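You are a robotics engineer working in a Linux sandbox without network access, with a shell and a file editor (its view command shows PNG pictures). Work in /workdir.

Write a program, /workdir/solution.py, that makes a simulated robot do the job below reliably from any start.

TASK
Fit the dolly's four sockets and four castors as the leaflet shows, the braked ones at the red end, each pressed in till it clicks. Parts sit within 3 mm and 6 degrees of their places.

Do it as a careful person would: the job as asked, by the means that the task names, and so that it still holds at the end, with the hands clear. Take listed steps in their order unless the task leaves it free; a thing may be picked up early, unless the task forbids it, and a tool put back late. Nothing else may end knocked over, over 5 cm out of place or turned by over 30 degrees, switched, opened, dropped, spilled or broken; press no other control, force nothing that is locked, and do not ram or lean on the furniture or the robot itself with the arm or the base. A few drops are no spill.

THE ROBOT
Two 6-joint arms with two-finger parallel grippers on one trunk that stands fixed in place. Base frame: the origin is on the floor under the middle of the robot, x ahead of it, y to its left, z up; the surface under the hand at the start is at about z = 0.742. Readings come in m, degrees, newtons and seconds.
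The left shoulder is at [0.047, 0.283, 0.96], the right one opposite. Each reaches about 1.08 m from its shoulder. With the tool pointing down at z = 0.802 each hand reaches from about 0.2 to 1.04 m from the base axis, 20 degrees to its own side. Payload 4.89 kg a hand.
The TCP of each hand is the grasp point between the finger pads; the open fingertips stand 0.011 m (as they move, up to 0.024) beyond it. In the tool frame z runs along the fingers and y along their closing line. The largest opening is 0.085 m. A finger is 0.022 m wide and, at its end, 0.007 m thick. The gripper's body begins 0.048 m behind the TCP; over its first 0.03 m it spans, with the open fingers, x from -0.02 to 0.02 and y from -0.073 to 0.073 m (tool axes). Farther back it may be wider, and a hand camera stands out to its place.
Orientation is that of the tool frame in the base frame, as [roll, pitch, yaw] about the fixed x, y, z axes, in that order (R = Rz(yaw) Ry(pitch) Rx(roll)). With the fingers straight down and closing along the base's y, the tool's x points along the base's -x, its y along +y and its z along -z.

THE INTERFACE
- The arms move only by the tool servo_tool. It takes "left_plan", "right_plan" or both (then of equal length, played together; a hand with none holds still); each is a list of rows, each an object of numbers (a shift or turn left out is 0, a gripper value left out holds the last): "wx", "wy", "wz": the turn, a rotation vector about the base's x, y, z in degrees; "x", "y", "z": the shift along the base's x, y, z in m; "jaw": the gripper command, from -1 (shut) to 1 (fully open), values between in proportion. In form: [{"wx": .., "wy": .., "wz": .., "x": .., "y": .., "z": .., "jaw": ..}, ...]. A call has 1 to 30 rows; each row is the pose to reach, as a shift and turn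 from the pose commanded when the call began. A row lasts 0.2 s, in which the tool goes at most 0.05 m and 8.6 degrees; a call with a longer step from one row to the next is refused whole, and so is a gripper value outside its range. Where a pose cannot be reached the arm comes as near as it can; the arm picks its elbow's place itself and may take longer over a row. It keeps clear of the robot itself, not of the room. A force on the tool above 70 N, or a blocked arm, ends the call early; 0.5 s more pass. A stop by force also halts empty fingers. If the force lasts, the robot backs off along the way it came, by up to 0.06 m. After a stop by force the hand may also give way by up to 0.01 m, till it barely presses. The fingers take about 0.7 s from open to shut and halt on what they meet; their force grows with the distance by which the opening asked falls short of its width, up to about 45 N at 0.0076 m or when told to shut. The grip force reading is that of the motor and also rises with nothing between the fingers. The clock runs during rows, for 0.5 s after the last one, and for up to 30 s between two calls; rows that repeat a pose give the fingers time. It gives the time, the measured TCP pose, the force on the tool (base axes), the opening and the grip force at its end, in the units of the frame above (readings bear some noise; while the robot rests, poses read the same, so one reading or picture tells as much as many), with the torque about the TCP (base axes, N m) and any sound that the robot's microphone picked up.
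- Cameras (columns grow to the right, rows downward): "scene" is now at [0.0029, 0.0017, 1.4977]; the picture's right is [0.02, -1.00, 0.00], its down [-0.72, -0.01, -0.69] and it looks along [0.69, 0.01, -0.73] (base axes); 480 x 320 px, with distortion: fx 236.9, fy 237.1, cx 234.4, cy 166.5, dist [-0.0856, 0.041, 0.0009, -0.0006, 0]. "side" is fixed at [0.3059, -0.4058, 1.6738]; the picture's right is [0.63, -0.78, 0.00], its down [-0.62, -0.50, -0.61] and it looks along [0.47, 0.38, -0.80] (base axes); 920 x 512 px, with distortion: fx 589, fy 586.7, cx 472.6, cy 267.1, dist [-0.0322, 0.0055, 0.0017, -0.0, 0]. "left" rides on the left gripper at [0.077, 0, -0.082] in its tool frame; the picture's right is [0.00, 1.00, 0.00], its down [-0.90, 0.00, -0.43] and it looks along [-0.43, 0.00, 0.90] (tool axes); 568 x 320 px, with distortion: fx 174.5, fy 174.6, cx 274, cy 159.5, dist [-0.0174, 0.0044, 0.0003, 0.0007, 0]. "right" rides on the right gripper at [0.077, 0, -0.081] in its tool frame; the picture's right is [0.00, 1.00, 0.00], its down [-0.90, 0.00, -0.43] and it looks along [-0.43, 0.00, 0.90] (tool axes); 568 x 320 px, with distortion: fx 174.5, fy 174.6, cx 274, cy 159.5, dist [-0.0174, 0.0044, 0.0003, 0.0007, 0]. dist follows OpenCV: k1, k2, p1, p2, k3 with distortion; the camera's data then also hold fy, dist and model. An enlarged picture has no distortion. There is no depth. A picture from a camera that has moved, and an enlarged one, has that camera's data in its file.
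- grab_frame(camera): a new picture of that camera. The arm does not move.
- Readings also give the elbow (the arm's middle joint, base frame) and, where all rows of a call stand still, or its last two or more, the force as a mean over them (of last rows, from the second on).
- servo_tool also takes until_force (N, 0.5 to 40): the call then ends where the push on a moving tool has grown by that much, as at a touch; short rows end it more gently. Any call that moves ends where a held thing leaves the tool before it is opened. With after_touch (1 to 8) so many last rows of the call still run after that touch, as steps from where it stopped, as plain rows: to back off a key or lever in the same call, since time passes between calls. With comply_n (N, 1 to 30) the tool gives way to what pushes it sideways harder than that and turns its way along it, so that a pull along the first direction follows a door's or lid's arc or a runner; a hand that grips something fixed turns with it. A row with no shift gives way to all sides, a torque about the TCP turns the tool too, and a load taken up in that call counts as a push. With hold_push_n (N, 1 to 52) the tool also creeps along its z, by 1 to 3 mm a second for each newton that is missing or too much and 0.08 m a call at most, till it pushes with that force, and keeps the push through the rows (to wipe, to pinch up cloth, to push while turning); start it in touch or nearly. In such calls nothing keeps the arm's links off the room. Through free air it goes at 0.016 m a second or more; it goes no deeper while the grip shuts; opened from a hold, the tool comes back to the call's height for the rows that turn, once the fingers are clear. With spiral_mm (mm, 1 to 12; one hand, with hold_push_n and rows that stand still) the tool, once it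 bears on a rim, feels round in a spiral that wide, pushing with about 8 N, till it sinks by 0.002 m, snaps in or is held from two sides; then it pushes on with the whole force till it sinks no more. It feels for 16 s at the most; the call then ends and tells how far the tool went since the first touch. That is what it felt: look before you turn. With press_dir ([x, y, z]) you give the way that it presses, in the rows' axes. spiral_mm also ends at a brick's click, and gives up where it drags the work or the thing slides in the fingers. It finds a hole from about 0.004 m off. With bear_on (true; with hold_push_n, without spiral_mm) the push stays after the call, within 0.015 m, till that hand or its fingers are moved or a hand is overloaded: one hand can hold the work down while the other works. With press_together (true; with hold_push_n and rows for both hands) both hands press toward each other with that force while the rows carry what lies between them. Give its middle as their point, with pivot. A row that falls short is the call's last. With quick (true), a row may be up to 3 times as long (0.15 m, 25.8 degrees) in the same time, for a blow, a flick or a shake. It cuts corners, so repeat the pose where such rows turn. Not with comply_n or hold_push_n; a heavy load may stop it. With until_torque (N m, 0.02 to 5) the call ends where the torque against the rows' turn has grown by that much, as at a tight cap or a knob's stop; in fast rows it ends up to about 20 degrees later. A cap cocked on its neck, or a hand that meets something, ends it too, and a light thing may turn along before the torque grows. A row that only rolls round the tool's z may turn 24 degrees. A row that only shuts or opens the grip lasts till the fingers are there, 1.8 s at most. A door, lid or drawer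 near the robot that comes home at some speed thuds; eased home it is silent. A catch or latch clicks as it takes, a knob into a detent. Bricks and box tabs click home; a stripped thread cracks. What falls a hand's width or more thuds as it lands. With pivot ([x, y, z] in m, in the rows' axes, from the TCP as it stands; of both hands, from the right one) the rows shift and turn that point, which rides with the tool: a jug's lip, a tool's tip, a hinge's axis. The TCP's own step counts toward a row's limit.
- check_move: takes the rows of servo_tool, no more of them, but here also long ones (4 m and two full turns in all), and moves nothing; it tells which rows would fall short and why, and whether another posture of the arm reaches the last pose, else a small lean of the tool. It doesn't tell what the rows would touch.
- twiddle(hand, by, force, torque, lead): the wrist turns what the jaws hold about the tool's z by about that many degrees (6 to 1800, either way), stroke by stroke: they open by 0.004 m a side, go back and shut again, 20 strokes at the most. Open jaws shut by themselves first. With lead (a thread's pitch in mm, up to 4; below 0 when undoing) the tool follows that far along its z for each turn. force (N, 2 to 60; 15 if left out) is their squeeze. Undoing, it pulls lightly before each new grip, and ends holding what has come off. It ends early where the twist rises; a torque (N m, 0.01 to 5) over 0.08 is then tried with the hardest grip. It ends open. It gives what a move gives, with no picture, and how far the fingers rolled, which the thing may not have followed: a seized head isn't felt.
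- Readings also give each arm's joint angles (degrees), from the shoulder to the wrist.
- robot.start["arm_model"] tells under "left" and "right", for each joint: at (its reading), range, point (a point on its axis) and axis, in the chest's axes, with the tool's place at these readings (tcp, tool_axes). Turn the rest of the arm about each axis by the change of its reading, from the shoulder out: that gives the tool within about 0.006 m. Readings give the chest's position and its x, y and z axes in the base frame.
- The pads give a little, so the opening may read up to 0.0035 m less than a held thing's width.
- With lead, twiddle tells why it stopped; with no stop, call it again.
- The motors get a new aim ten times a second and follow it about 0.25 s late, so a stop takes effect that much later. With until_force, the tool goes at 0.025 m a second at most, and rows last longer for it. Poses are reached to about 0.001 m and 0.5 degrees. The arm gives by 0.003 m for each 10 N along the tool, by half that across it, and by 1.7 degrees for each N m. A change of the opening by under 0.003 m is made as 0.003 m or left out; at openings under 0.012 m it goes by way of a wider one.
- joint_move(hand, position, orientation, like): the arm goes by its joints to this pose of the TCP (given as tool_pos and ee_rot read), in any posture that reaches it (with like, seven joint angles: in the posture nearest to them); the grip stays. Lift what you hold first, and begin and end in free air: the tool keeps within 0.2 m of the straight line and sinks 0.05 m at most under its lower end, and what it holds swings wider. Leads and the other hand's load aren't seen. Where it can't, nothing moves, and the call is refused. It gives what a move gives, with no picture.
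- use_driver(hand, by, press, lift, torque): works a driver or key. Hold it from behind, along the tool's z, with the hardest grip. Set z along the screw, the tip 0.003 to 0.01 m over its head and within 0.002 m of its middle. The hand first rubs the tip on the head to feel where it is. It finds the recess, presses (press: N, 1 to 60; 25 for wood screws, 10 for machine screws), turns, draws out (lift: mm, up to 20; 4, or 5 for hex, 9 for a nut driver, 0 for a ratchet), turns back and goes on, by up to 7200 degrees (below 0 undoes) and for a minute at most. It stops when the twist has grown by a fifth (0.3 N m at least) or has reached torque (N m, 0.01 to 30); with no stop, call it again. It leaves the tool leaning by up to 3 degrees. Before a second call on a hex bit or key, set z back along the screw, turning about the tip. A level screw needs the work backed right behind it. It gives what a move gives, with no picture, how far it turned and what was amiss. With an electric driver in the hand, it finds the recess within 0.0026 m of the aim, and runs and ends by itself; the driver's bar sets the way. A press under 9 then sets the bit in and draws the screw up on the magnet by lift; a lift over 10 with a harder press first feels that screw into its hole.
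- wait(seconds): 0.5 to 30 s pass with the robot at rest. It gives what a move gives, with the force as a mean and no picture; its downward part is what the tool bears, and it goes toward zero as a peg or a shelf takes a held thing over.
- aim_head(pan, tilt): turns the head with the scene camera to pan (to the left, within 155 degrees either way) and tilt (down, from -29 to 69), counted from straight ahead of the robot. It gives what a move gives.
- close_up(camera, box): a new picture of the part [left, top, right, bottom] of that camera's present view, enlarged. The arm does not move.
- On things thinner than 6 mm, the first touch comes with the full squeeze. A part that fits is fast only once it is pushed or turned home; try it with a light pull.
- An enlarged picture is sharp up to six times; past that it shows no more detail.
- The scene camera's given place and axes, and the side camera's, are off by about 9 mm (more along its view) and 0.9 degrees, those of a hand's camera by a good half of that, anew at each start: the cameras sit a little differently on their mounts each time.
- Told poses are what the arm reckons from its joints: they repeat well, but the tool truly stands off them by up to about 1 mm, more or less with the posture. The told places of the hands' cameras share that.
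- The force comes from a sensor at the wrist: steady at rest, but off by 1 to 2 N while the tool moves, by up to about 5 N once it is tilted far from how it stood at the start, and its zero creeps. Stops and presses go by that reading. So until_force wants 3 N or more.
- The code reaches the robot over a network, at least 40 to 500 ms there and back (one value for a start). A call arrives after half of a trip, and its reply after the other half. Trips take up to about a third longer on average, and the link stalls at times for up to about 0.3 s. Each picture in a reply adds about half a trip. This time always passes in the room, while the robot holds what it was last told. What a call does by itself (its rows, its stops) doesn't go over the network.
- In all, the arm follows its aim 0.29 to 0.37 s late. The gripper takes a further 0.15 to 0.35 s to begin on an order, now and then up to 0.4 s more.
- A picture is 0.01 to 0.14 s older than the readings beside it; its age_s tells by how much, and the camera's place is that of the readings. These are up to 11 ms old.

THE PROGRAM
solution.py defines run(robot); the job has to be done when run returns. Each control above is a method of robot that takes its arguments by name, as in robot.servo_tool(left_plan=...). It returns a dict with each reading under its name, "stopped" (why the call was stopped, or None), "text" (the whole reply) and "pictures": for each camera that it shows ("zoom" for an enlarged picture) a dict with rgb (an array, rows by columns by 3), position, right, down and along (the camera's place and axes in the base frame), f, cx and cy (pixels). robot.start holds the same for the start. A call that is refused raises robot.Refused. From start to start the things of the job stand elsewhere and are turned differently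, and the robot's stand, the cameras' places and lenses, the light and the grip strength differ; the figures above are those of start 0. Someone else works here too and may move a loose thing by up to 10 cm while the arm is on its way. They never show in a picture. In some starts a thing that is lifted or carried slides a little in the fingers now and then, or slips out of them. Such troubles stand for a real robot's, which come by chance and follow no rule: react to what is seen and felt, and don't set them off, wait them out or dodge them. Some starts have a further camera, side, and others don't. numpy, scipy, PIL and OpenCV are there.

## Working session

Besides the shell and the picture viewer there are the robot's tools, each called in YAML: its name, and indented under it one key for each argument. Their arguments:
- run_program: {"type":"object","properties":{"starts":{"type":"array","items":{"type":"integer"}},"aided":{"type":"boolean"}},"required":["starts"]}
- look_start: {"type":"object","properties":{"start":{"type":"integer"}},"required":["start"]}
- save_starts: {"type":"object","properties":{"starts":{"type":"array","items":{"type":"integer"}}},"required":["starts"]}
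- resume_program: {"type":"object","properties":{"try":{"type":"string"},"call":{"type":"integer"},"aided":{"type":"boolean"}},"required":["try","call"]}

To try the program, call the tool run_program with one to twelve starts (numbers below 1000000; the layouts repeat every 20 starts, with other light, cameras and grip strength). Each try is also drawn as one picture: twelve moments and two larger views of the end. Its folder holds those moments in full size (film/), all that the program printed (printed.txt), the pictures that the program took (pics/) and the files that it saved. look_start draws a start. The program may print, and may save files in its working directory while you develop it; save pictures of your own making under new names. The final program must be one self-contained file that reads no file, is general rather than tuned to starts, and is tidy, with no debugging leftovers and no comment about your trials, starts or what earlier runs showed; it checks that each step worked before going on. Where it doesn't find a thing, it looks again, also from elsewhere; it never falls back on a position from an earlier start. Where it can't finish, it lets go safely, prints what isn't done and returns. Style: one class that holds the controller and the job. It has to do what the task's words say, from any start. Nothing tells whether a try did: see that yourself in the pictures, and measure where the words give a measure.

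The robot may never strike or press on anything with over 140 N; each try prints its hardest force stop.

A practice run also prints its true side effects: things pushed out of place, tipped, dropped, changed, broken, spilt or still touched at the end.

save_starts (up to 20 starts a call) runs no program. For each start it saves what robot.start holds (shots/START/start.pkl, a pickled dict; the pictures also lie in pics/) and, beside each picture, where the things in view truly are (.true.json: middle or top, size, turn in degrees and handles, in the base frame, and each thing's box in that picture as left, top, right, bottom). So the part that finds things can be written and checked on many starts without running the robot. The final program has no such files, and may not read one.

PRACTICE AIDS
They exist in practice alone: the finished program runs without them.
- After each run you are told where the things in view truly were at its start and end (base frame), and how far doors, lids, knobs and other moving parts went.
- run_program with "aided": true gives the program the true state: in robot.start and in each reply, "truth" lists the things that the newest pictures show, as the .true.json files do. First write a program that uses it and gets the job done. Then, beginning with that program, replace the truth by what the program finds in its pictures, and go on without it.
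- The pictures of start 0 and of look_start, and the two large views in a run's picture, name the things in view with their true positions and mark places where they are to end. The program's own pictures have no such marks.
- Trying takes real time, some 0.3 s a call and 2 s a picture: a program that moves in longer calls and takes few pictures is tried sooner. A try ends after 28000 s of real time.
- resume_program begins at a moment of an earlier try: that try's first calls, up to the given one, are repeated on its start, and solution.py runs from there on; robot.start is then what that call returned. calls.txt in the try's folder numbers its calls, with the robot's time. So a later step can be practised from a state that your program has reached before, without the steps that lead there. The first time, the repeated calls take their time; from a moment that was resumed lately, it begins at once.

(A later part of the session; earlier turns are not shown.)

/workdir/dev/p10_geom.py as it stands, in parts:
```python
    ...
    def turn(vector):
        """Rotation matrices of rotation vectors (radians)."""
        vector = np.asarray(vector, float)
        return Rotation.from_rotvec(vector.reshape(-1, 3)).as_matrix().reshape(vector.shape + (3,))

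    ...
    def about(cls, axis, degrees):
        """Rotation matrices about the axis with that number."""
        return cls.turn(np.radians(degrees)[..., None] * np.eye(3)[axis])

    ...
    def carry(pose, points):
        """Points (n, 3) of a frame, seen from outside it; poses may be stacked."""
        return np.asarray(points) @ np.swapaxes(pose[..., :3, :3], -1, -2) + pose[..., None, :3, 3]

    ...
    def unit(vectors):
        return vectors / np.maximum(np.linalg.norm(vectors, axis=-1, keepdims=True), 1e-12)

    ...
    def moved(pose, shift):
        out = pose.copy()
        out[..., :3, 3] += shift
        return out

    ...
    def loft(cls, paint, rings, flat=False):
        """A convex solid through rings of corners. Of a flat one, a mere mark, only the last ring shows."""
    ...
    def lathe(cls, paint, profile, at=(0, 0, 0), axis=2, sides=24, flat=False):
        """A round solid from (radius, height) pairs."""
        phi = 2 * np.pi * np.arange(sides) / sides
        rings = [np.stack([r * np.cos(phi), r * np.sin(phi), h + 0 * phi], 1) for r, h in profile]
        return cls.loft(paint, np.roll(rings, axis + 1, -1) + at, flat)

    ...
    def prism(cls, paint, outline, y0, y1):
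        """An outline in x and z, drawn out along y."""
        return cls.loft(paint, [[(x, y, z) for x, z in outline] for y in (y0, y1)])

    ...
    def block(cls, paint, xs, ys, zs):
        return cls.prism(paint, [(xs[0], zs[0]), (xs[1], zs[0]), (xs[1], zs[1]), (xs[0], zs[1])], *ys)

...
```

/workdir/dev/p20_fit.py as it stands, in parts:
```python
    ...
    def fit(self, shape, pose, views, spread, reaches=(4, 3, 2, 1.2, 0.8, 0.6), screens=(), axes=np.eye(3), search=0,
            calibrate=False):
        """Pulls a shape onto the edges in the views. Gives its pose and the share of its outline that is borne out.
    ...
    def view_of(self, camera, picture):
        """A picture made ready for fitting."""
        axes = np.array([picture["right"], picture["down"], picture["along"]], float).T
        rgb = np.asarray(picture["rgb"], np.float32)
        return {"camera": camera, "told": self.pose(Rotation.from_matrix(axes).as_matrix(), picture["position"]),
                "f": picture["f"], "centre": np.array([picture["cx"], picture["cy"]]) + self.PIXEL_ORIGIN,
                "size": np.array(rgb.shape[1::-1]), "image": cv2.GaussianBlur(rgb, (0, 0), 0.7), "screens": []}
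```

View /workdir/tmp/a.png

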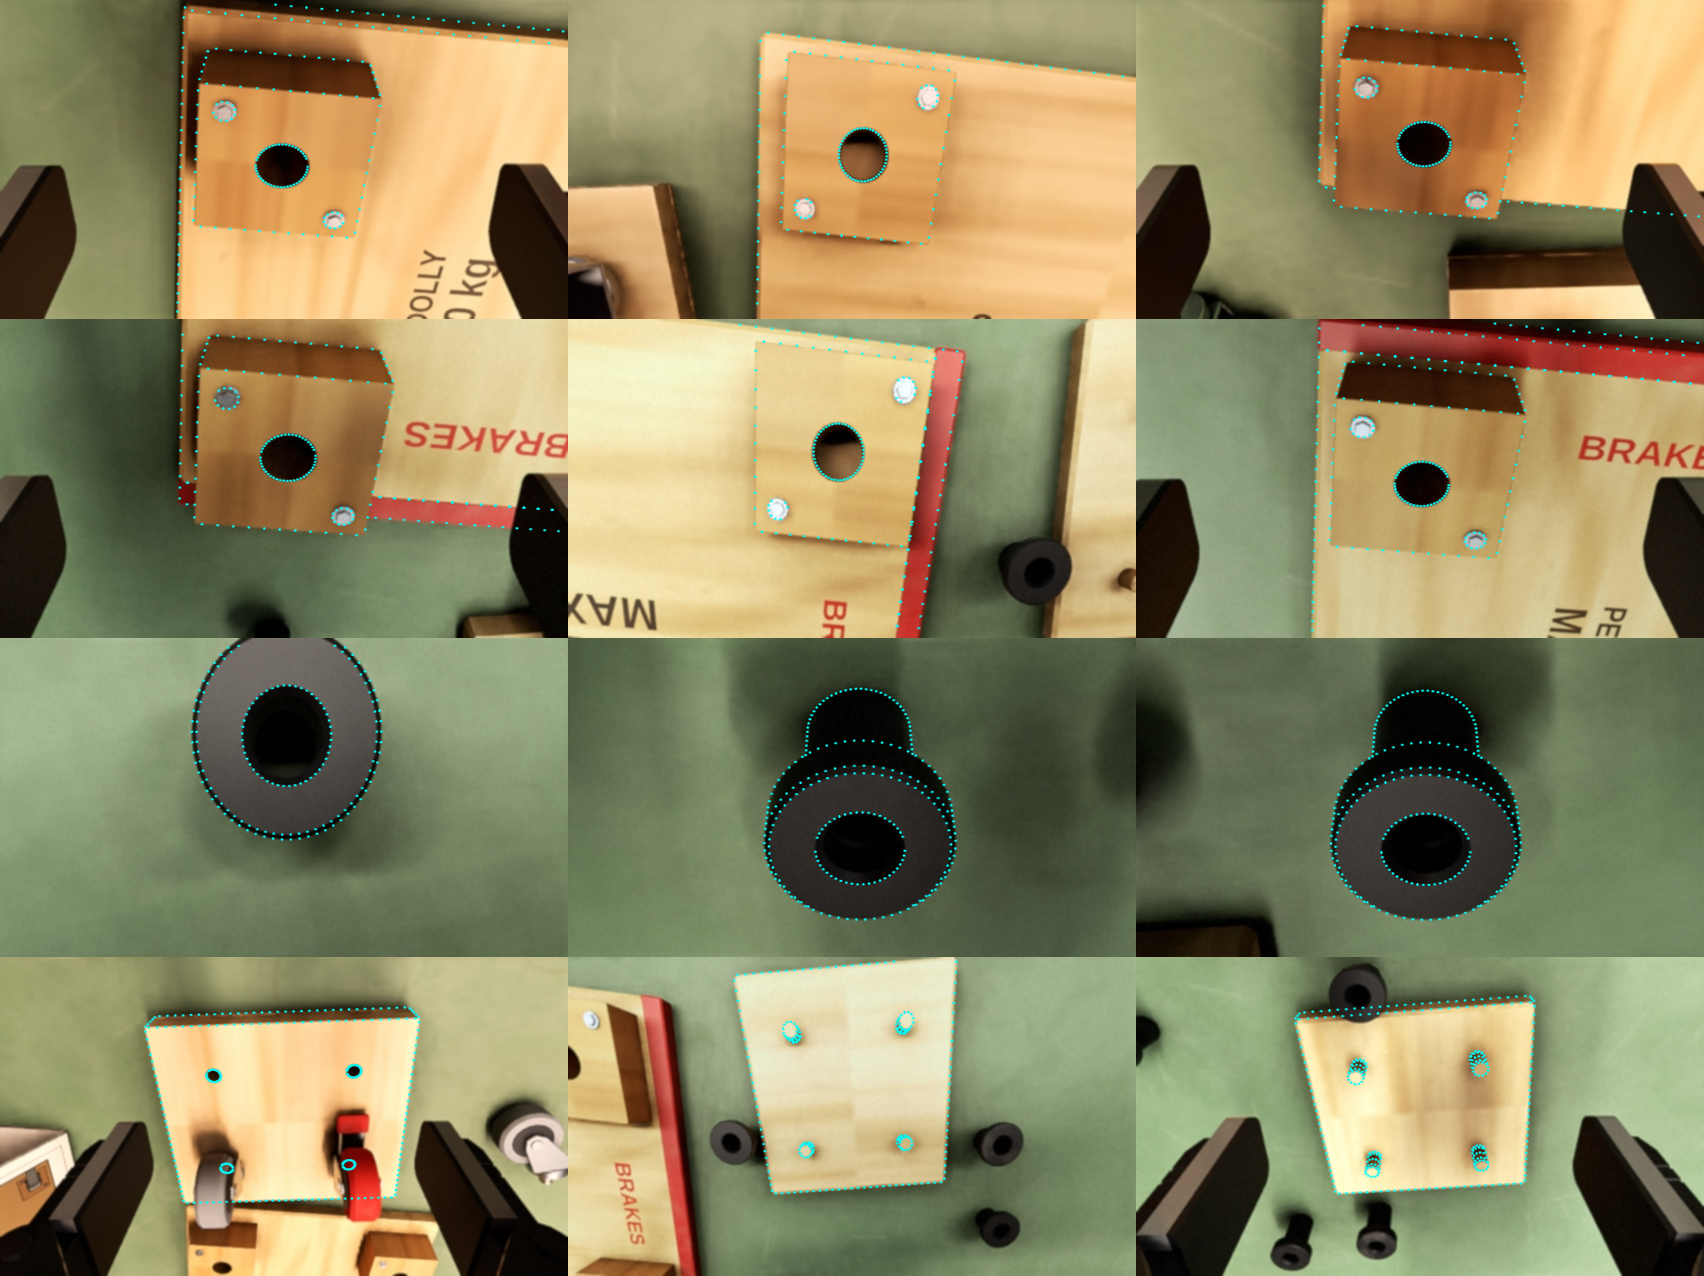

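```bash
cd /workdir; cat > dev/p00_head.py <<'E'
"""Fits the dolly's four sockets and four castors as its leaflet shows."""
import cv2
import numpy as np
from scipy import ndimage
from scipy.spatial.transform import Rotation


class DollyJob:
    """The controller and the job. Lengths are in metres and angles in degrees unless a name says otherwise."""

    SIDE = {"left": 1, "right": -1}
    DOWN = np.diag([-1.0, 1.0, -1.0])
    UP = np.array([0.0, 0.0, 1.0])
    OPEN = 0.085
    LIMITS = np.array([[-165, -90, 14, -60, 25, -170], [165, 107, 158, 268, 155, 170]])
    MOUNT_SPREAD = np.array([0.004, 0.004, 0.006, 0.012, 0.012, 0.012])
    ARM_ERROR = 4e-4
    PIXEL_ORIGIN = 0.0
    HOLES = np.array([(x, y, 0.042) for x in (-0.125, 0.125) for y in (-0.085, 0.085)])

    def __init__(self, robot):
        self.robot = robot
        self.reading = robot.start
        self.heard = ""
        self.table = 0.742
        self.lens = robot.start["pictures"]
        self.mount = {name: np.eye(4) for name in self.lens}
        self.seat = {hand: np.linalg.inv(self.tool(hand)) @ self.told_pose(self.lens[hand]) for hand in self.SIDE}
        self.shapes = {"socket": self.socket_shape(), "braked": self.castor_shape(True), "plain": self.castor_shape(False),
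                       "board": self.board_shape(), "rack": self.rack_shape(), "pegs": self.pegs_shape()}

E
cat > dev/p15_models.py <<'E'
    @classmethod
    def socket_shape(cls):
        """A socket; z runs along its bore, from under the flange upward."""
        return cls.shape([cls.lathe("black", [(13.3, 0), (14, 0.7), (14, 7.3), (13.3, 8)], sides=32),
                          cls.lathe("black", [(8.1, -24), (8.9, -23.2), (8.9, 0)], sides=32),
                          cls.lathe("black", [(6.6, 1), (6.6, 8.01)], flat=True),
                          cls.lathe("black", [(5.6, -1), (5.6, -24.01)], flat=True)], 0.0015)

    @classmethod
    def castor_shape(cls, braked):
        """A castor; z runs along its stem, from the stem's shoulder to the wheel, which trails along x."""
        axle = (17, 0, 39.7)
        fork = [(-16, 10.1), (18, 10.1), (24.7, 35.2), (24, 44.3), (17, 48.3), (9.1, 44.3)]
        solids = [cls.lathe("red" if braked else "grey", [(23.1, -10), (25.05, -7), (25.05, 7), (23.1, 10)], axle, 1, 32),
                  cls.lathe("steel", [(4, -17), (5, -16), (5, 0)], sides=16),
                  cls.lathe("steel", [(16, 0), (16, 6.2)]),
                  cls.block("steel", (-16, 18), (-14, 14), (8.4, 10.1)),
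                  cls.lathe("steel", [(4, -15.6), (4, 15.6)], axle, 1, 12)]
        for side in (-1, 1):
            solids += [cls.lathe("hub", [(16.5, 0), (16.5, 10.3 * side)], axle, 1, 16, flat=True),
                       cls.prism("steel", fork, 12.4 * side, 14 * side)]
        if braked:
            solids += [cls.block("steel", (18, 40.5), (-10, 10), (8.3, 10.2)),
                       cls.block("red", (40.5, 55.4), (-11.6, 11.6), (7.2, 13))]
        return cls.shape(solids, 0.002)

    @classmethod
    def board_shape(cls):
        """The board; x points away from its red end."""
        solids = [cls.block("wood", (-159.5, 170), (-125, 125), (0, 14)), cls.block("red", (-170, -159.5), (-125, 125), (0, 14))]
        for x, y, top in cls.HOLES * 1000:
            solids += [cls.block("wood", (x - 30, x + 30), (y - 30, y + 30), (14, top)),
                       cls.lathe("black", [(9.1, 20), (9.1, top + 0.01)], (x, y, 0), sides=48, flat=True)]
            solids += [cls.lathe("steel", [(3.8, 40), (3.8, top + 1.5)], (x + by, y + by, 0), sides=12, flat=True) for by in (-21, 21)]
        return cls.shape(solids, 0.006)

    @classmethod
    def rack_shape(cls):
        """The castors' holder."""
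        return cls.shape([cls.block("wood", (-85, 85), (-95, 95), (0, 24))]
                         + [cls.lathe("black", [(5.4, 5), (5.4, 24.01)], (x, y, 0), flat=True)
                            for x in (-45, 45) for y in (-52, 52)], 0.006)

    @classmethod
    def pegs_shape(cls):
        """The sockets' holder."""
        return cls.shape([cls.block("wood", (-65, 65), (-65, 65), (0, 15))]
                         + [cls.lathe("wood", [(4.3, 15), (4.3, 28)], (x, y, 0), sides=12)
                            for x in (-34, 34) for y in (-34, 34)], 0.005)

    @staticmethod
    def fingertips(width):
        """How far the fingertips stand beyond the TCP at an opening."""
        return np.sqrt(0.0567 ** 2 - (width / 2 - 0.0055) ** 2) - 0.032

    @classmethod
    def hand_shape(cls, width):
        """The fingers and the palm in the tool frame."""
        gap, tip = 500 * width, 1000 * cls.fingertips(width)
        solids = [cls.block("black", (-20, 20), (-42, 42), (-120, -48))]
        for side in (-1, 1):
            back = [(gap + 6, tip - 5), (gap + 11, tip - 7), (gap + 17, tip - 38), (gap + 3, tip - 38)]
            knuckle = [(gap + 1, tip - 38), (gap + 20, tip - 36), (gap + 36, tip - 46), (76, -80), (10, -80)]
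            solids += [cls.block("black", (-11, 11), (side * gap, side * (gap + 6.7)), (tip - 37.5, tip))]
            solids += [cls.loft("black", [[(x, side * y, z) for y, z in outline] for x in (-half, half)])
                       for outline, half in ((back, 8), (knuckle, 15))]
        return cls.shape(solids, 0.002)

E
cat > dev/p30_arm.py <<'E'
    # ------------------------------------------------------------------ the arms

    def call(self, control, **arguments):
        reply = getattr(self.robot, control)(**arguments)
        if "left_tool_pos" in reply:
            self.reading = reply
        return reply

    def tool(self, hand):
        rot = Rotation.from_euler("xyz", self.reading[hand + "_ee_rot"], degrees=True).as_matrix()
        return self.pose(rot, self.reading[hand + "_tool_pos"])

    def width(self, hand):
        return self.reading[hand + "_grip_width"]

    def force(self, hand):
        return np.array(self.reading[hand + "_contact_force"])

    def arm_root(self, hand):
        return np.array([0.06, 0.42 * self.SIDE[hand], 0.96])

    def joints(self, hand, poses):
        """Joint angles for tool poses, with the elbow up; not a number where a pose is out of reach."""
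        side, x, z = self.SIDE[hand], poses[..., :3, 0], poses[..., :3, 2]
        wrist = poses[..., :3, 3] - 0.242 * z - self.arm_root(hand)
        with np.errstate(invalid="ignore"):
            heading = np.arctan2(wrist[..., 1], wrist[..., 0]) + side * np.arcsin(0.134 / np.hypot(wrist[..., 0], wrist[..., 1]))
            ahead = np.stack([np.cos(heading), np.sin(heading), 0 * heading], -1)
            across = np.cross(self.UP, ahead)
            link = self.unit(np.cross(z, across))
            out, rise = np.sum((wrist - 0.1 * link) * ahead, -1), (wrist - 0.1 * link)[..., 2]
            elbow = np.arccos((out ** 2 + rise ** 2 - 0.425 ** 2 - 0.392 ** 2) / (2 * 0.425 * 0.392))
            shoulder = np.arctan2(out, rise) - np.arctan2(0.392 * np.sin(elbow), 0.425 + 0.392 * np.cos(elbow))
            angles = np.degrees(np.stack([
                -side * heading, shoulder, elbow, shoulder + elbow - np.arctan2(-link[..., 2], np.sum(link * ahead, -1)),
                np.arccos(np.clip(side * np.sum(z * across, -1), -1, 1)),
                side * np.arctan2(-np.sum(x * np.cross(link, z), -1), -np.sum(x * link, -1))], -1))
        return angles

    def reachable(self, hand, poses, margin=0):
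        angles = self.joints(hand, poses)
        return np.all((angles > self.LIMITS[0] + margin) & (angles < self.LIMITS[1] - margin), -1)

    def arm_frames(self, hand, angles):
        """For joint angles: the tool's poses, the elbow's places and the frames at the forearm's end."""
        side = self.SIDE[hand]
        base, shoulder, elbow, pitch, lean, roll = np.moveaxis(angles, -1, 0)
        plane = self.about(2, -side * base)
        bend = self.arm_root(hand) + plane @ self.about(1, shoulder) @ [0, 0, 0.425]
        end = bend + plane @ self.about(1, shoulder + elbow) @ [0, 0, 0.392]
        wrist = plane @ self.about(1, shoulder + elbow - pitch)
        rot = wrist @ self.about(0, side * (90 - lean)) @ self.about(2, side * roll) @ self.DOWN
        return self.pose(rot, end + wrist @ [0.1, -0.134 * side, 0] + 0.242 * rot[..., 2]), bend, self.pose(wrist, end)

    def line(self, start, end, step=0.04):
        """Poses along the straight way between two poses."""
        spin = Rotation.from_matrix(end[:3, :3] @ start[:3, :3].T).as_rotvec()
        shift = end[:3, 3] - start[:3, 3]
        count = int(np.ceil(max(np.linalg.norm(shift) / step, np.degrees(np.linalg.norm(spin)) / 7.5, 1)))
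        share = np.arange(1, count + 1)[:, None] / count
        return self.pose(self.turn(share * spin) @ start[:3, :3], start[:3, 3] + share * shift)

    def swing(self, hand, start, end):
        """Poses along the way on which all joints turn evenly, a row apart."""
        first, last = self.joints(hand, np.array([start, end]))
        poses = self.arm_frames(hand, first + np.linspace(0, 1, 241)[:, None] * (last - first))[0]
        spins = Rotation.from_matrix(poses[1:, :3, :3] @ poses[:-1, :3, :3].transpose(0, 2, 1)).magnitude()
        rows = np.cumsum(np.maximum(np.linalg.norm(np.diff(poses[:, :3, 3], axis=0), axis=1) / 0.04, np.degrees(spins) / 7))
        marks = np.linspace(0, rows[-1], int(rows[-1]) + 2)[1:-1]
        return np.concatenate([poses[1 + np.searchsorted(rows, marks)], [end]])

    def follow(self, hand, poses, opening=None, **options):
        """Leads the tool through poses. Gives the reason why it was stopped, if it was."""
        start = self.tool(hand)
        poses = np.concatenate([poses, poses[-1:]])
        for first in range(0, len(poses), 30):
            batch = poses[first:first + 30]
            spins = Rotation.from_matrix(batch[:, :3, :3] @ start[:3, :3].T).as_rotvec(degrees=True)
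            rows = [dict(zip(("x", "y", "z", "wx", "wy", "wz"), map(float, row)))
                    for row in np.c_[batch[:, :3, 3] - start[:3, 3], spins]]
            if opening is not None:
                rows[0]["jaw"] = self.jaw(opening)
            stopped = self.call("servo_tool", **{hand + "_plan": rows}, **options)["stopped"]
            if stopped:
                return stopped
            start = batch[-1]
        return None

    def jaw(self, opening):
        return float(np.clip(2 * opening / self.OPEN - 1, -1, 1))

    def grip(self, hand, opening):
        self.call("servo_tool", **{hand + "_plan": [{"jaw": self.jaw(opening)}]})

    # ------------------------------------------------------------------ taking pictures

    def told_pose(self, picture):
        axes = np.array([picture["right"], picture["down"], picture["along"]], float).T
        return self.pose(Rotation.from_matrix(axes).as_matrix(), picture["position"])

    def close_up(self, hand, point, radius):
        """An enlarged view from a hand's camera of the ball round a point."""
        lens = self.lens[hand]
        local = np.linalg.solve(self.tool(hand) @ self.seat[hand] @ self.mount[hand], [*point, 1])[:3]
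        size = np.array(lens["rgb"].shape[1::-1])
        share = lens["f"] * radius * np.linalg.norm(local) / local[2] ** 2 / size[1]
        half = size * np.clip(share, 1 / 12, 1 / 2)
        middle = np.clip(np.array([lens["cx"], lens["cy"]]) + lens["f"] * local[:2] / local[2], half, size - half)
        box = [float(side) for side in (*(middle - half), *(middle + half))]
        view = self.view_of(hand, self.call("close_up", camera=hand, box=box)["pictures"]["zoom"])
        view["tool"], view["width"] = self.tool(hand), self.width(hand)
        view["screens"] = [(self.hand_shape(view["width"]), view["tool"])]
        return view

    def vantage(self, hand, point, rot, distance, below=0.0):
        """Tool poses from which a point lies so far from the camera and so many degrees below its axis."""
        camera = self.seat[hand] @ self.mount[hand]
        sight = camera[:3, 3] + distance * camera[:3, :3] @ self.about(0, -below) @ self.UP
        return self.pose(rot, point - rot @ sight)

E
python3 - <<'E'
s=open('/workdir/dev/p20_fit.py').read()
s=s.replace('''        axes = np.array([picture["right"], picture["down"], picture["along"]], float).T
        rgb''','''        rgb''').replace('self.pose(Rotation.from_matrix(axes).as_matrix(), picture["position"])','self.told_pose(picture)')
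open('/workdir/dev/p20_fit.py','w').write(s)
E
cat > build.sh <<'E'
#!/bin/bash
# build.sh [extra dev files]  -> solution.py
cd /workdir/dev; cat p[0-9][0-9]_*.py > ../core.py; cat ../core.py "$@" > ../solution.py
E
chmod +x build.sh; cat > dev/dbg.py <<'E'

import pickle, time, traceback
np.set_printoptions(precision=4, suppress=True, linewidth=170)
class Dbg(DollyJob):
    n = 0
    def __init__(self, robot):
        self.log = []; self.truth = robot.start.get('truth')
        super().__init__(robot)
    def call(self, control, **k):
        r = super().call(control, **k); self.n += 1
        if r.get('truth'): self.truth = r['truth']
        extra = [l for l in r['text'].split('\n') if not l.startswith(('t:', 'left_', 'right_', 'chest', 'head pan', 'left joints', 'right joints'))]
        if control in ('servo_tool', 'wait') and (extra or r.get('stopped')): print('   [%d]' % self.n, r.get('stopped'), extra)
        return r
    def close_up(self, hand, point, radius):
        v = super().close_up(hand, point, radius); v['n'] = self.n
        self.log.append(dict({k: x for k, x in v.items() if k not in ('image', 'screens', 'odds')}, point=np.array(point), mount=self.mount[hand].copy(), truth=self.truth))
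        return v
    def save(self): pickle.dump(self.log, open('log.pkl', 'wb'))
    def st(self, h, tag=''):
        r = self.reading
        print('  ', self.n, tag, np.array(r[h + '_tool_pos']), 'F', r[h + '_contact_force'], 'M', r[h + '_ft_torque'], 'w', r[h + '_grip_width'], r[h + '_grasp_force'], r[h + '_ee_rot'])
    def tr(self, name, p):
        c = [t for t in self.truth if name in t['name']]
        t = min(c, key=lambda t: np.linalg.norm(np.array(t['centre']) - p)); return t['centre'], t['yaw'], t['tilt']
E
cat > dev/exp3.py <<'E'
def run(robot):
    d=Dbg(robot)
    try: job(d)
    finally: d.save()
def job(d):
    tr=d.truth;B=d.pose(d.about(2,tr[0]['yaw']),[*tr[0]['centre'][:2],.742]);H=d.carry(B,d.HOLES)
    def go(h,T,**k): return d.follow(h,d.swing(h,d.tool(h),T),**k)
    def ln(h,T,step=0.04,**k): return d.follow(h,d.line(d.tool(h),T,step),**k)
    def R(yaw,tilt=0): return d.about(2,yaw)@d.about(1,-tilt)@d.DOWN
    Bs={}
    for h,k,park in(('right',2,(.42,-.5,1.05)),('left',0,None)):
        k=int(np.argmin(np.linalg.norm(H-d.arm_root(h),axis=1)));V=[]
        for yaw,tilt,dist,bel in((0,0,.2,-25),(0,30,.2,0),(90,0,.2,15),(90,-25,.2,-10),(-90,20,.22,-20),(-90,-20,.2,10)):
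            T=d.vantage(h,H[k],R(yaw,tilt),dist,bel)
            if not d.reachable(h,T): print('skip');continue
            go(h,T);V.append(d.close_up(h,H[k],.06))
        Bs[h],s=d.fit(d.shapes['board'],B,V,[.01,.01,.003,.01,.01,3],reaches=(3,3,3,2,1.2,.8,.6),calibrate=True,search=16)
        print(h,s,d.carry(Bs[h],d.HOLES)[k],d.mount[h][:3,3],Rotation.from_matrix(d.mount[h][:3,:3]).as_rotvec(degrees=True))
        go(h,d.pose(d.DOWN,[.45,.0+.1*d.SIDE[h],.95]));d.close_up(h,d.tool(h)[:3,3],.045)
        if park: go(h,d.pose(d.DOWN,park))
    S=d.shapes['socket'];h='left'
    for i,k,tilt in((1,0,0),(4,1,0)):
        c=np.array(tr[i]['centre']);V=[]
        for yaw in(0,90):
            go(h,d.vantage(h,c,R(yaw),.19,0));V.append(d.close_up(h,c,.03))
        P,s=d.fit(S,d.pose(np.eye(3),c+[0,0,.008]),V,[.01,.01,.003,1,1,1],search=5);print('socket',P[:3,3],s)
        G=d.pose(d.DOWN,[0,0,0.001+d.fingertips(.028)]);T=d.pose(np.eye(3),P[:3,3])@G
        go(h,d.moved(T,[0,0,.05]),opening=.045);ln(h,T);d.st(h,'at');d.grip(h,0);d.st(h,'grip');ln(h,d.moved(T,[0,0,.08]));d.st(h,'lift')
        hole=d.carry(Bs[h],d.HOLES)[k];T=d.pose(np.eye(3),hole)@G
        go(h,d.moved(T,[0,0,.07]));ln(h,d.moved(T,[0,0,.036]));d.st(h,'hover')
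        v=d.close_up(h,hole+[0,0,.025],.04)
        P,s=d.fit(S,d.tool(h)@np.linalg.inv(G),[v],[.004,.001,.004,5,5,1]);print('held',P[:3,3],P[:3,2],s)
        B2,s=d.fit(d.shapes['board'],Bs[h],[v],[.003,.003,.003,.01,.01,1],screens=[(S,P)]);h2=d.carry(B2,d.HOLES)[k];print('hole',h2,hole,s)
        T=d.moved(d.tool(h),h2-P[:3,3]);print('goal',T[:3,3])
        ln(h,d.moved(T,[0,0,.027]));d.st(h,'over')
        if i==1:
            for z in range(17):
                st=d.call('servo_tool',left_plan=[{'z':-.003 if z<6 else -.0015}]*3)['stopped'];d.st(h)
                if st: break
        else:
            ln(h,d.moved(T,[0,0,-.003]),.005,until_force=6);d.st(h,'touch')
            d.call('servo_tool',left_plan=[{}]*8,hold_push_n=45);d.st(h,'push')
        d.close_up(h,hole+[0,0,.01],.04);print(d.tr('castor socket',hole))
        d.grip(h,.045);d.st(h,'open');ln(h,d.moved(T,[0,0,.07]));d.close_up(h,hole,.04);print(d.tr('castor socket',hole))
E
./build.sh dbg.py exp3.py; cat > dev/off.py <<'E'
import numpy as np, cv2, pickle, glob, sys, time, json
from scipy.spatial.transform import Rotation
sys.path.insert(0,'/workdir')
np.set_printoptions(precision=4,suppress=True,linewidth=170)
from core import DollyJob
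def mk(start=0):
    class R: pass
    R.start=pickle.load(open(f'/workdir/shots/{start%20}/start.pkl','rb'));return DollyJob(R)
def views(d,run):
    L=pickle.load(open(f'/workdir/runs/{run}/log.pkl','rb'))
    for v in L:
        if 'told' not in v: continue
        rgb=cv2.imread(f'/workdir/runs/{run}/pics/%03d_zoom.png'%v['n'])[...,::-1].astype('f4')
        v['image']=cv2.GaussianBlur(rgb,(0,0),.7);v['screens']=[(d.hand_shape(v['width']),v['tool'])] if 'tool' in v else []
    return L
def draw(d,items,view,screens=(),k=1):
    im=cv2.resize(np.clip(view['image'],0,255).astype('u1'),None,fx=k,fy=k,interpolation=cv2.INTER_CUBIC)
    for shape,pose in items:
        o=d.outline(shape,pose,view,screens)
        for p in o[2]: cv2.circle(im,tuple(int(round(16*((v+.5)*k-.5))) for v in p),14 if k>1 else 10,(0,255,255),-1,cv2.LINE_AA,4)
    cv2.putText(im,str(view.get('n','')),(2,12),0,.45,(255,0,255))
    return im
def sheet(ims,out,cols):
    H=max(i.shape[0] for i in ims);W=max(i.shape[1] for i in ims)
    M=np.zeros((H*((len(ims)+cols-1)//cols),W*cols,3),'u1')
    for k,i in enumerate(ims): M[k//cols*H:k//cols*H+i.shape[0],k%cols*W:k%cols*W+i.shape[1]]=i
    cv2.imwrite(out,M[...,::-1])
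E
cat > tmp/t.py <<'E'
import sys;sys.path.insert(0,'dev')
from off import *
d=mk()
for h in d.SIDE:
    T=d.pose(d.about(2,50)@d.about(1,30)@d.DOWN,[.6,.1,.9]);q=d.joints(h,T);print(q,np.abs(d.arm_frames(h,q)[0]-T).max(),len(d.swing(h,d.tool(h),T)),d.joints(h,d.tool(h)),d.arm_frames(h,d.joints(h,d.tool(h)))[1])
E
python3 tmp/t.py
```

```text
[  8.4554  29.1927  90.2226 102.6085 115.2214  54.6695] 2.220446049250313e-16 9 [  5.2164   5.6779  97.2222 102.9001  90.       5.2164] [0.1019 0.4162 1.3829]
[ 35.9039  63.5633  25.0887  59.4046  83.0055 -12.269 ] 2.220446049250313e-16 11 [  0.6472   6.0512  99.1721 105.2233  90.       0.6472] [ 0.1048 -0.4195  1.3826]
```

run_program:
  starts: [0]
  aided: true

```text
start 0: the program ran to its end; ended at 138 s after 80 calls; force stops 1, the hardest at 70 N; side effects: none; picture: runs/006_start0/film.png
truly, at the start (base frame, m): dolly board middle [0.782, 0.033, 0.763], turned -96.0 degrees; castor socket middle [0.757, 0.428, 0.758], turned -34.0 degrees; castor socket middle [0.818, 0.44, 0.758], turned 110.0 degrees; castor socket middle [0.756, 0.25, 0.758], turned 127.0 degrees; castor socket middle [0.888, 0.279, 0.758], turned -102.0 degrees; braked castor middle [0.741, -0.232, 0.789], turned -88.0 degrees; braked castor middle [0.903, -0.429, 0.756], turned 72.0 degrees; plain castor middle [0.844, -0.221, 0.789], turned -88.0 degrees; plain castor middle [0.583, -0.219, 0.757], turned 15.0 degrees; socket holder middle [0.725, 0.329, 0.756], turned -86.0 degrees; castor holder middle [0.794, -0.254, 0.754], turned -88.0 degrees
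truly, at the end (base frame, m): dolly board middle [0.782, 0.033, 0.763], turned -96.0 degrees; castor socket middle [0.711, 0.166, 0.777], turned -35.0 degrees; castor socket middle [0.818, 0.44, 0.758], turned 110.0 degrees; castor socket middle [0.756, 0.25, 0.758], turned 127.0 degrees; castor socket middle [0.88, 0.148, 0.776], turned -103.0 degrees; braked castor middle [0.741, -0.232, 0.789], turned -88.0 degrees; braked castor middle [0.903, -0.429, 0.756], turned 72.0 degrees; plain castor middle [0.844, -0.221, 0.789], turned -88.0 degrees; plain castor middle [0.583, -0.219, 0.757], turned 15.0 degrees; socket holder middle [0.725, 0.329, 0.756], turned -86.0 degrees; dolly leaflet middle [1.098, -0.029, 0.875], turned -95.0 degrees; castor holder middle [0.794, -0.254, 0.754], turned -88.0 degrees
0.01, -0.08, 0.0] w 0.028 45.3 [179.9, 0.4, 179.6]
   56  [0.711  0.1653 0.8123] F [-2.8, 0.7, 11.6] M [0.01, 0.0, 0.0] w 0.028 44.9 [179.9, 0.4, 179.6]
   57  [0.7108 0.1652 0.8122] F [-0.9, 0.6, 13.3] M [-0.01, -0.05, 0.0] w 0.028 44.7 [179.9, 0.6, 179.6]
   58  [0.7109 0.1652 0.8122] F [-4.9, 1.4, 18.0] M [0.0, -0.01, 0.0] w 0.028 44.9 [179.9, 0.4, 179.6]
([0.711, 0.165, 0.777], -35.0, 0)
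   60 open [0.7114 0.1653 0.8118] F [-0.2, -0.7, 0.2] M [0.1, -0.03, 0.01] w 0.0455 0.1 [179.9, 0.3, 179.6]
([0.711, 0.165, 0.777], -35.0, 0)
socket [0.8885 0.2795 0.7672] 0.7402011442498602
   68 at [0.8885 0.2794 0.792 ] F [-0.2, -0.3, 0.9] M [0.04, -0.01, -0.01] w 0.0455 0.0 [-179.9, 0.2, 179.8]
   69 grip [0.8885 0.2794 0.792 ] F [-0.4, -0.4, 1.4] M [0.05, -0.04, -0.01] w 0.0273 45.4 [-179.9, 0.2, 179.8]
   70 lift [0.8886 0.2794 0.872 ] F [-0.4, -1.1, -0.4] M [0.16, -0.03, -0.01] w 0.0273 45.2 [-179.9, -0.2, -179.7]
   72 hover [0.8799 0.1492 0.8454] F [-0.1, -0.7, 1.2] M [0.1, 0.0, 0.0] w 0.0273 44.7 [-179.9, 0.3, 179.8]
held [0.8807 0.1498 0.8206] [-0.      0.0016  1.    ] 0.6068682869457908
hole [0.8803 0.1488 0.7847] [0.8803 0.1491 0.784 ] 0.678738148559515
goal [0.8795 0.1482 0.8095]
   74 over [0.8802 0.1481 0.8359] F [-0.5, -0.8, 0.7] M [0.11, -0.07, 0.01] w 0.0273 44.9 [-179.9, 0.3, 179.8]
   [75] stopped in row 7 (left hand): the force on the tool changed by as much as was asked; the commanded pose now lies on the row's line, as far along as the tool got ["stopped in row 7 (left hand): the force on the tool changed by as much as was asked; the commanded pose now lies on the row's line, as far along as the tool got"]
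   75 touch [0.8798 0.1483 0.8111] F [0.1, -0.4, 0.5] M [0.05, -0.09, 0.0] w 0.0273 44.8 [-179.9, 0.3, 179.8]
   [76] None ['heard: snap']
   76 push [0.8806 0.1482 0.8078] F [-10.0, 1.8, 45.0] M [0.28, 0.3, 0.14] w 0.0273 44.9 [180.0, 0.7, -179.9]
([0.88, 0.148, 0.776], -103.0, 0)
   [78] stopped in row 1 (left hand): the force on the tool passed its limit at 70 N (the readings are from after the stop); the commanded pose is now the measured one ['stops so far: 1, the hardest at 70 N', 'stopped in row 1 (left hand): the force on the tool passed its limit at 70 N (the readings are from after the stop); the commanded pose is now the measured one']
   78 open [0.8806 0.1481 0.8081] F [-0.2, 0.3, 0.9] M [-0.05, -0.01, -0.01] w 0.0451 0.1 [-180.0, 0.4, -179.9]
   [79] None ['stops so far: 1, the hardest at 70 N']
([0.88, 0.148, 0.776], -103.0, 0)
```

```bash
cd /workdir; head -42 runs/006_start0/printed.txt | cut -c1-200; cat > tmp/t.py <<'E'
import sys;sys.path.insert(0,'dev')
from off import *
d=mk();V=views(d,'006_start0');ims=[]
print([v['n'] for v in V])
F=[v for v in V if np.linalg.norm(v['point']-v['tool'][:3,3])<1e-6]
d.mount['right']=F[0]['mount'];d.mount['left']=F[1]['mount']
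for v in F:
    v['screens']=[];sh=d.hand_shape(v['width']);ims.append(draw(d,[(sh,v['tool'])],v))
    pads=d.shape([sh['solids'][i] for i in (1,4)],.001)
    T,s=d.fit(pads,v['tool'],[v],[.005]*3+[.01]*3);print((np.linalg.inv(v['tool'])@T)[:3,3],s)
for v in V[-8:]:
    if v['width']<.06: 
        v['screens']=[];ims.append(draw(d,[(d.hand_shape(v['width']),v['tool'])] if len(ims)<4 else [],v))
sheet(ims[:6],'tmp/a.png',3)
E
python3 tmp/t.py
```

```text
right 0.7505129693694429 [ 0.6853 -0.0825  0.7835] [0.0004 0.0016 0.0028] [-0.17    0.017   0.3176]
left 0.7221223555574483 [0.7111 0.1661 0.784 ] [-0.0006  0.0041  0.0104] [-0.3251  0.1564  0.1212]
socket [0.7576 0.4284 0.7672] 0.7848482229266949
   35 at [0.7568 0.4279 0.7929] F [-0.3, -0.5, 0.1] M [0.08, -0.03, -0.01] w 0.0451 0.1 [-179.9, 0.3, -180.0]
   36 grip [0.7568 0.428  0.7931] F [-0.1, -0.2, 0.4] M [0.02, -0.01, -0.01] w 0.028 44.8 [-179.9, 0.3, -180.0]
   37 lift [0.7578 0.4284 0.872 ] F [0.5, 0.0, 0.3] M [0.0, 0.08, 0.0] w 0.028 44.5 [-179.9, -0.2, -179.9]
   39 hover [0.7105 0.1664 0.8449] F [-1.2, -0.2, 1.4] M [0.01, -0.15, 0.01] w 0.028 44.2 [179.9, 0.3, 179.6]
held [0.7113 0.167  0.819 ] [0.0004 0.0017 1.    ] 0.5792468061569618
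hole [0.711  0.1662 0.7857] [0.7111 0.1661 0.784 ] 0.7853433158013727
goal [0.7101 0.1656 0.8116]
   41 over [0.7105 0.1653 0.8389] F [-0.5, -0.6, 0.4] M [0.06, -0.06, 0.01] w 0.028 45.0 [179.9, 0.3, 179.6]
   42  [0.7106 0.1652 0.8356] F [-0.2, -0.2, 1.3] M [0.01, 0.0, 0.02] w 0.028 44.6 [179.9, 0.3, 179.6]
   43  [0.7107 0.1652 0.8329] F [-0.5, 0.0, 0.3] M [-0.02, -0.06, 0.0] w 0.028 44.8 [179.9, 0.3, 179.6]
   44  [0.7108 0.1654 0.83  ] F [0.0, 0.0, -0.2] M [-0.01, 0.02, -0.01] w 0.028 44.9 [179.9, 0.3, 179.6]
   45  [0.7108 0.1654 0.8268] F [-0.9, -0.4, 0.0] M [0.05, -0.11, 0.0] w 0.028 44.8 [179.9, 0.3, 179.6]
   46  [0.711  0.1654 0.8235] F [-1.1, -0.4, 0.6] M [0.04, -0.13, 0.01] w 0.028 44.7 [179.9, 0.3, 179.6]
   47  [0.7111 0.1654 0.8205] F [-0.9, -0.5, 1.0] M [0.07, -0.11, -0.01] w 0.028 44.9 [179.9, 0.3, 179.6]
   48  [0.7111 0.1653 0.8199] F [-1.5, -0.7, 0.4] M [0.09, -0.2, 0.01] w 0.028 44.9 [179.9, 0.3, 179.6]
   49  [0.7108 0.1653 0.8176] F [-0.5, -0.3, 1.2] M [0.04, -0.05, 0.0] w 0.028 44.7 [179.9, 0.3, 179.6]
   50  [0.7109 0.1654 0.8168] F [-0.4, -1.1, 1.9] M [0.15, -0.06, 0.01] w 0.028 45.0 [179.9, 0.3, 179.6]
   51  [0.7102 0.1654 0.8149] F [-0.8, 0.0, 1.4] M [0.01, -0.1, 0.0] w 0.028 44.4 [179.9, 0.3, 179.6]
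   52  [0.7102 0.1654 0.8137] F [-1.4, 0.1, 0.3] M [0.01, -0.2, -0.01] w 0.028 44.5 [179.9, 0.3, 179.6]
   53  [0.7105 0.1653 0.8123] F [-0.8, -0.3, 2.6] M [0.02, -0.1, 0.0] w 0.028 44.9 [179.9, 0.3, 179.6]
   54  [0.7106 0.1653 0.8123] F [-0.9, -0.4, 5.1] M [0.04, -0.06, 0.0] w 0.028 44.6 [179.9, 0.4, 179.6]
   55  [0.7109 0.1652 0.8122] F [-1.7, 0.3, 9.1] M [0.01, -0.08, 0.0] w 0.028 45.3 [179.9, 0.4, 179.6]
   56  [0.711  0.1653 0.8123] F [-2.8, 0.7, 11.6] M [0.01, 0.0, 0.0] w 0.028 44.9 [179.9, 0.4, 179.6]
   57  [0.7108 0.1652 0.8122] F [-0.9, 0.6, 13.3] M [-0.01, -0.05, 0.0] w 0.028 44.7 [179.9, 0.6, 179.6]
   58  [0.7109 0.1652 0.8122] F [-4.9, 1.4, 18.0] M [0.0, -0.01, 0.0] w 0.028 44.9 [179.9, 0.4, 179.6]
([0.711, 0.165, 0.777], -35.0, 0)
   60 open [0.7114 0.1653 0.8118] F [-0.2, -0.7, 0.2] M [0.1, -0.03, 0.01] w 0.0455 0.1 [179.9, 0.3, 179.6]
([0.711, 0.165, 0.777], -35.0, 0)
socket [0.8885 0.2795 0.7672] 0.7402011442498602
   68 at [0.8885 0.2794 0.792 ] F [-0.2, -0.3, 0.9] M [0.04, -0.01, -0.01] w 0.0455 0.0 [-179.9, 0.2, 179.8]
   69 grip [0.8885 0.2794 0.792 ] F [-0.4, -0.4, 1.4] M [0.05, -0.04, -0.01] w 0.0273 45.4 [-179.9, 0.2, 179.8]
   70 lift [0.8886 0.2794 0.872 ] F [-0.4, -1.1, -0.4] M [0.16, -0.03, -0.01] w 0.0273 45.2 [-179.9, -0.2, -179.7]
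   72 hover [0.8799 0.1492 0.8454] F [-0.1, -0.7, 1.2] M [0.1, 0.0, 0.0] w 0.0273 44.7 [-179.9, 0.3, 179.8]
held [0.8807 0.1498 0.8206] [-0.      0.0016  1.    ] 0.6068682869457908
hole [0.8803 0.1488 0.7847] [0.8803 0.1491 0.784 ] 0.678738148559515
goal [0.8795 0.1482 0.8095]
   74 over [0.8802 0.1481 0.8359] F [-0.5, -0.8, 0.7] M [0.11, -0.07, 0.01] w 0.0273 44.9 [-179.9, 0.3, 179.8]
   [75] stopped in row 7 (left hand): the force on the tool changed by as much as was asked; the commanded pose now lies on the row's line, as far along as the tool got ["stopped in row 7 (left hand):
   75 touch [0.8798 0.1483 0.8111] F [0.1, -0.4, 0.5] M [0.05, -0.09, 0.0] w 0.0273 44.8 [-179.9, 0.3, 179.8][ WARN:0@0.269] global loadsave.cpp:275 findDecoder imread_('/workdir/runs/006_start0/pics/004_zoom.png'): can't open/read file: check file path/integrity
Traceback (most recent call last):
  File "/workdir/tmp/t.py", line 3, in <module>
    d=mk();V=views(d,'006_start0');ims=[]
             ~~~~~^^^^^^^^^^^^^^^^
  File "/workdir/dev/off.py", line 13, in views
    rgb=cv2.imread(f'/workdir/runs/{run}/pics/%03d_zoom.png'%v['n'])[...,::-1].astype('f4')
        ~~~~~~~~~~~~~~~~~~~~~~~~~~~~~~~~~~~~~~~~~~~~~~~~~~~~~~~~~~~~^^^^^^^^^^
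TypeError: 'NoneType' object is not subscriptable
```

View /workdir/tmp/a.png

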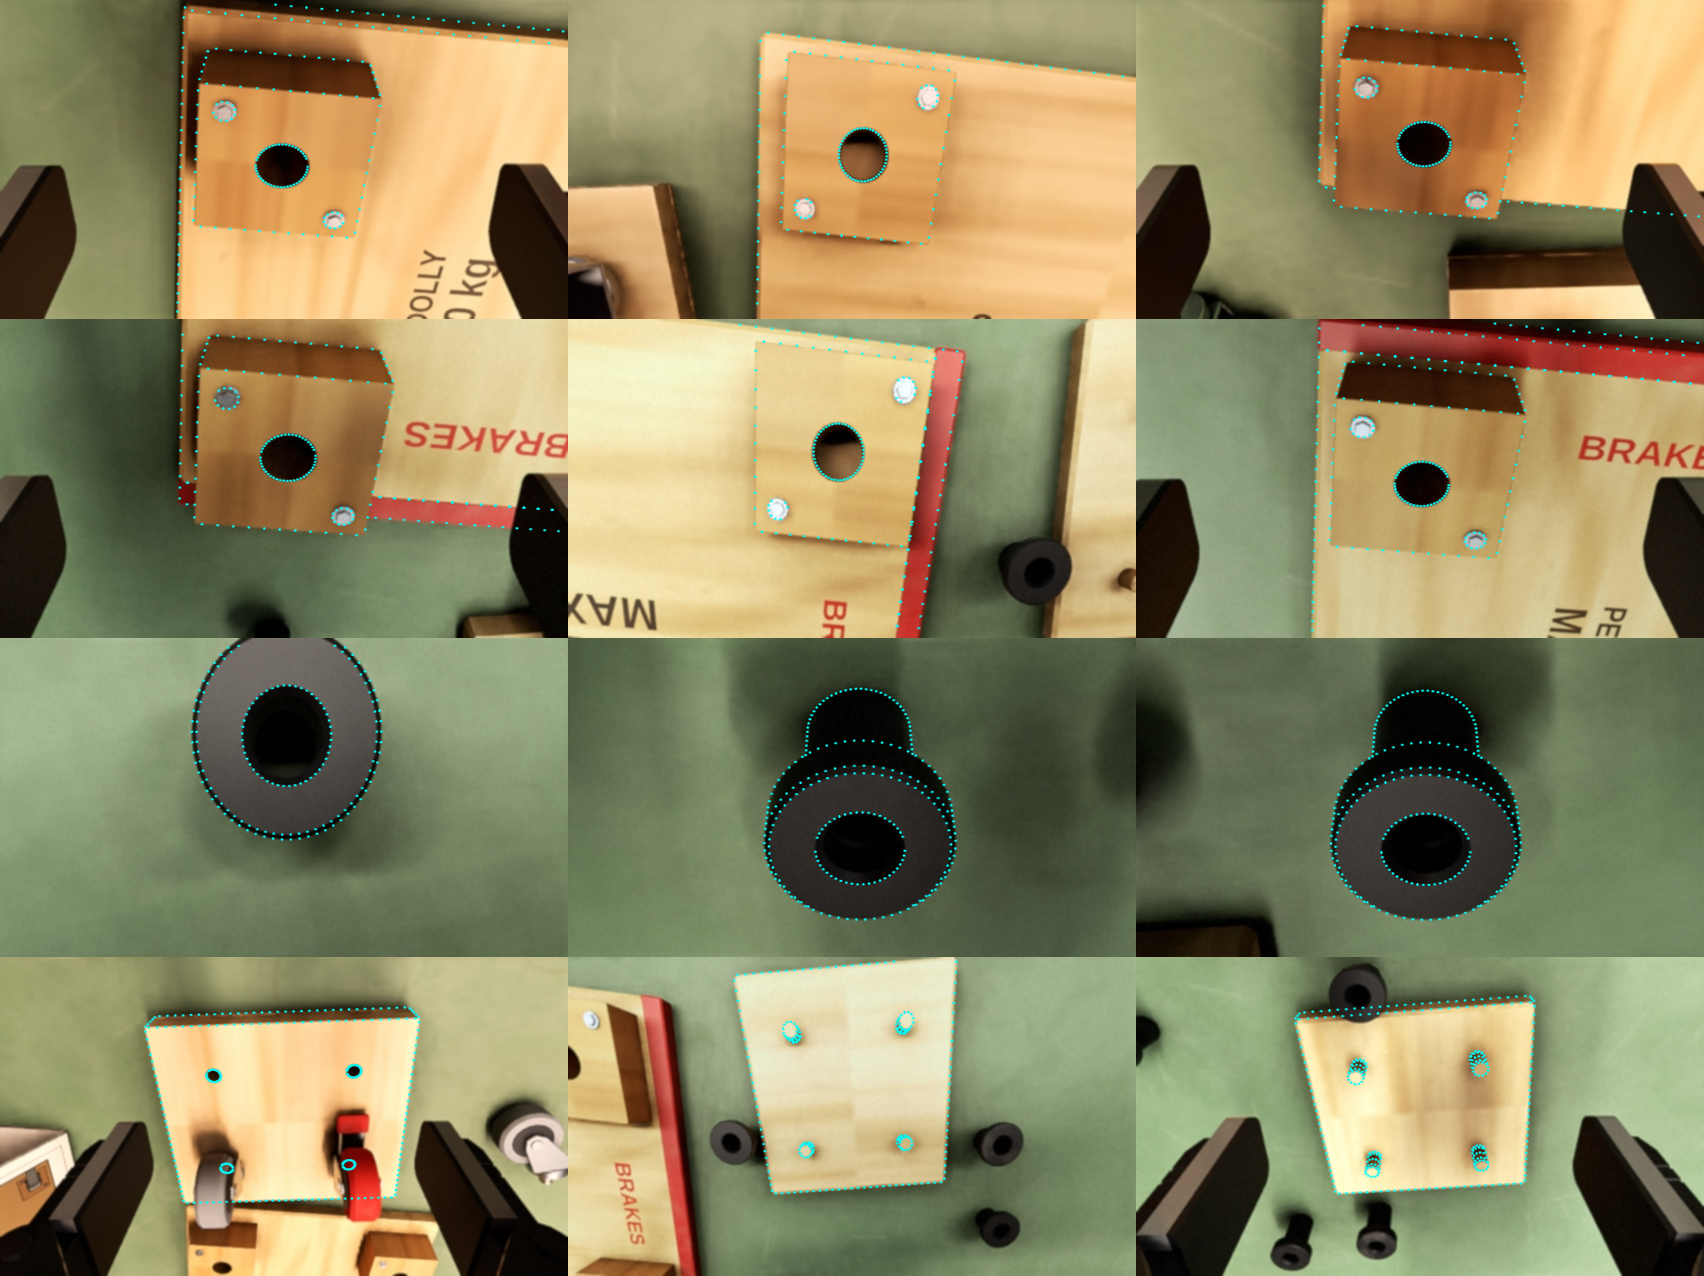

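```bash
cd /workdir; python3 - <<'E'
s=open('dev/off.py').read()
s=s.replace("""    for v in L:
        if 'told' not in v: continue
        rgb=cv2.imread(f'/workdir/runs/{run}/pics/%03d_zoom.png'%v['n'])""","""    F=sorted(glob.glob(f'/workdir/runs/{run}/pics/*_zoom.png'));F=F[len(F)-len(L):]
    for v,f in zip(L,F):
        rgb=cv2.imread(f)""")
open('dev/off.py','w').write(s)
E
ls runs/006_start0/pics | grep png | tr '\n' ' '; sed -n 1,12p runs/006_start0/calls.txt | tr '\n' ';'; rm tmp/a.png; python3 tmp/t.py
```

```text
000_left.png 000_right.png 000_scene.png 000_side.png 002_zoom.png 005_zoom.png 007_zoom.png 010_zoom.png 013_zoom.png 015_zoom.png 018_zoom.png 022_zoom.png 024_zoom.png 027_zoom.png 029_zoom.png 032_zoom.png 034_zoom.png 037_zoom.png 039_zoom.png 042_zoom.png 051_zoom.png 074_zoom.png 078_zoom.png 080_zoom.png 083_zoom.png 091_zoom.png 096_zoom.png 100_zoom.png 1 2.6 s servo_tool;2 2.9 s close_up;3 5.2 s servo_tool;4 5.5 s close_up;5 9.5 s servo_tool;6 9.9 s close_up;7 11.9 s servo_tool;8 12.2 s close_up;9 18.6 s servo_tool;10 18.9 s close_up;11 21.3 s servo_tool;12 21.6 s close_up;[2, 4, 6, 8, 10, 12, 14, 17, 19, 21, 23, 25, 27, 29, 31, 33, 40, 59, 62, 64, 66, 73, 77, 80]
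[ 0.0002  0.0004 -0.0016] 0.711925734588668
[ 0.0001  0.0008 -0.0015] 0.6540859284614716
```

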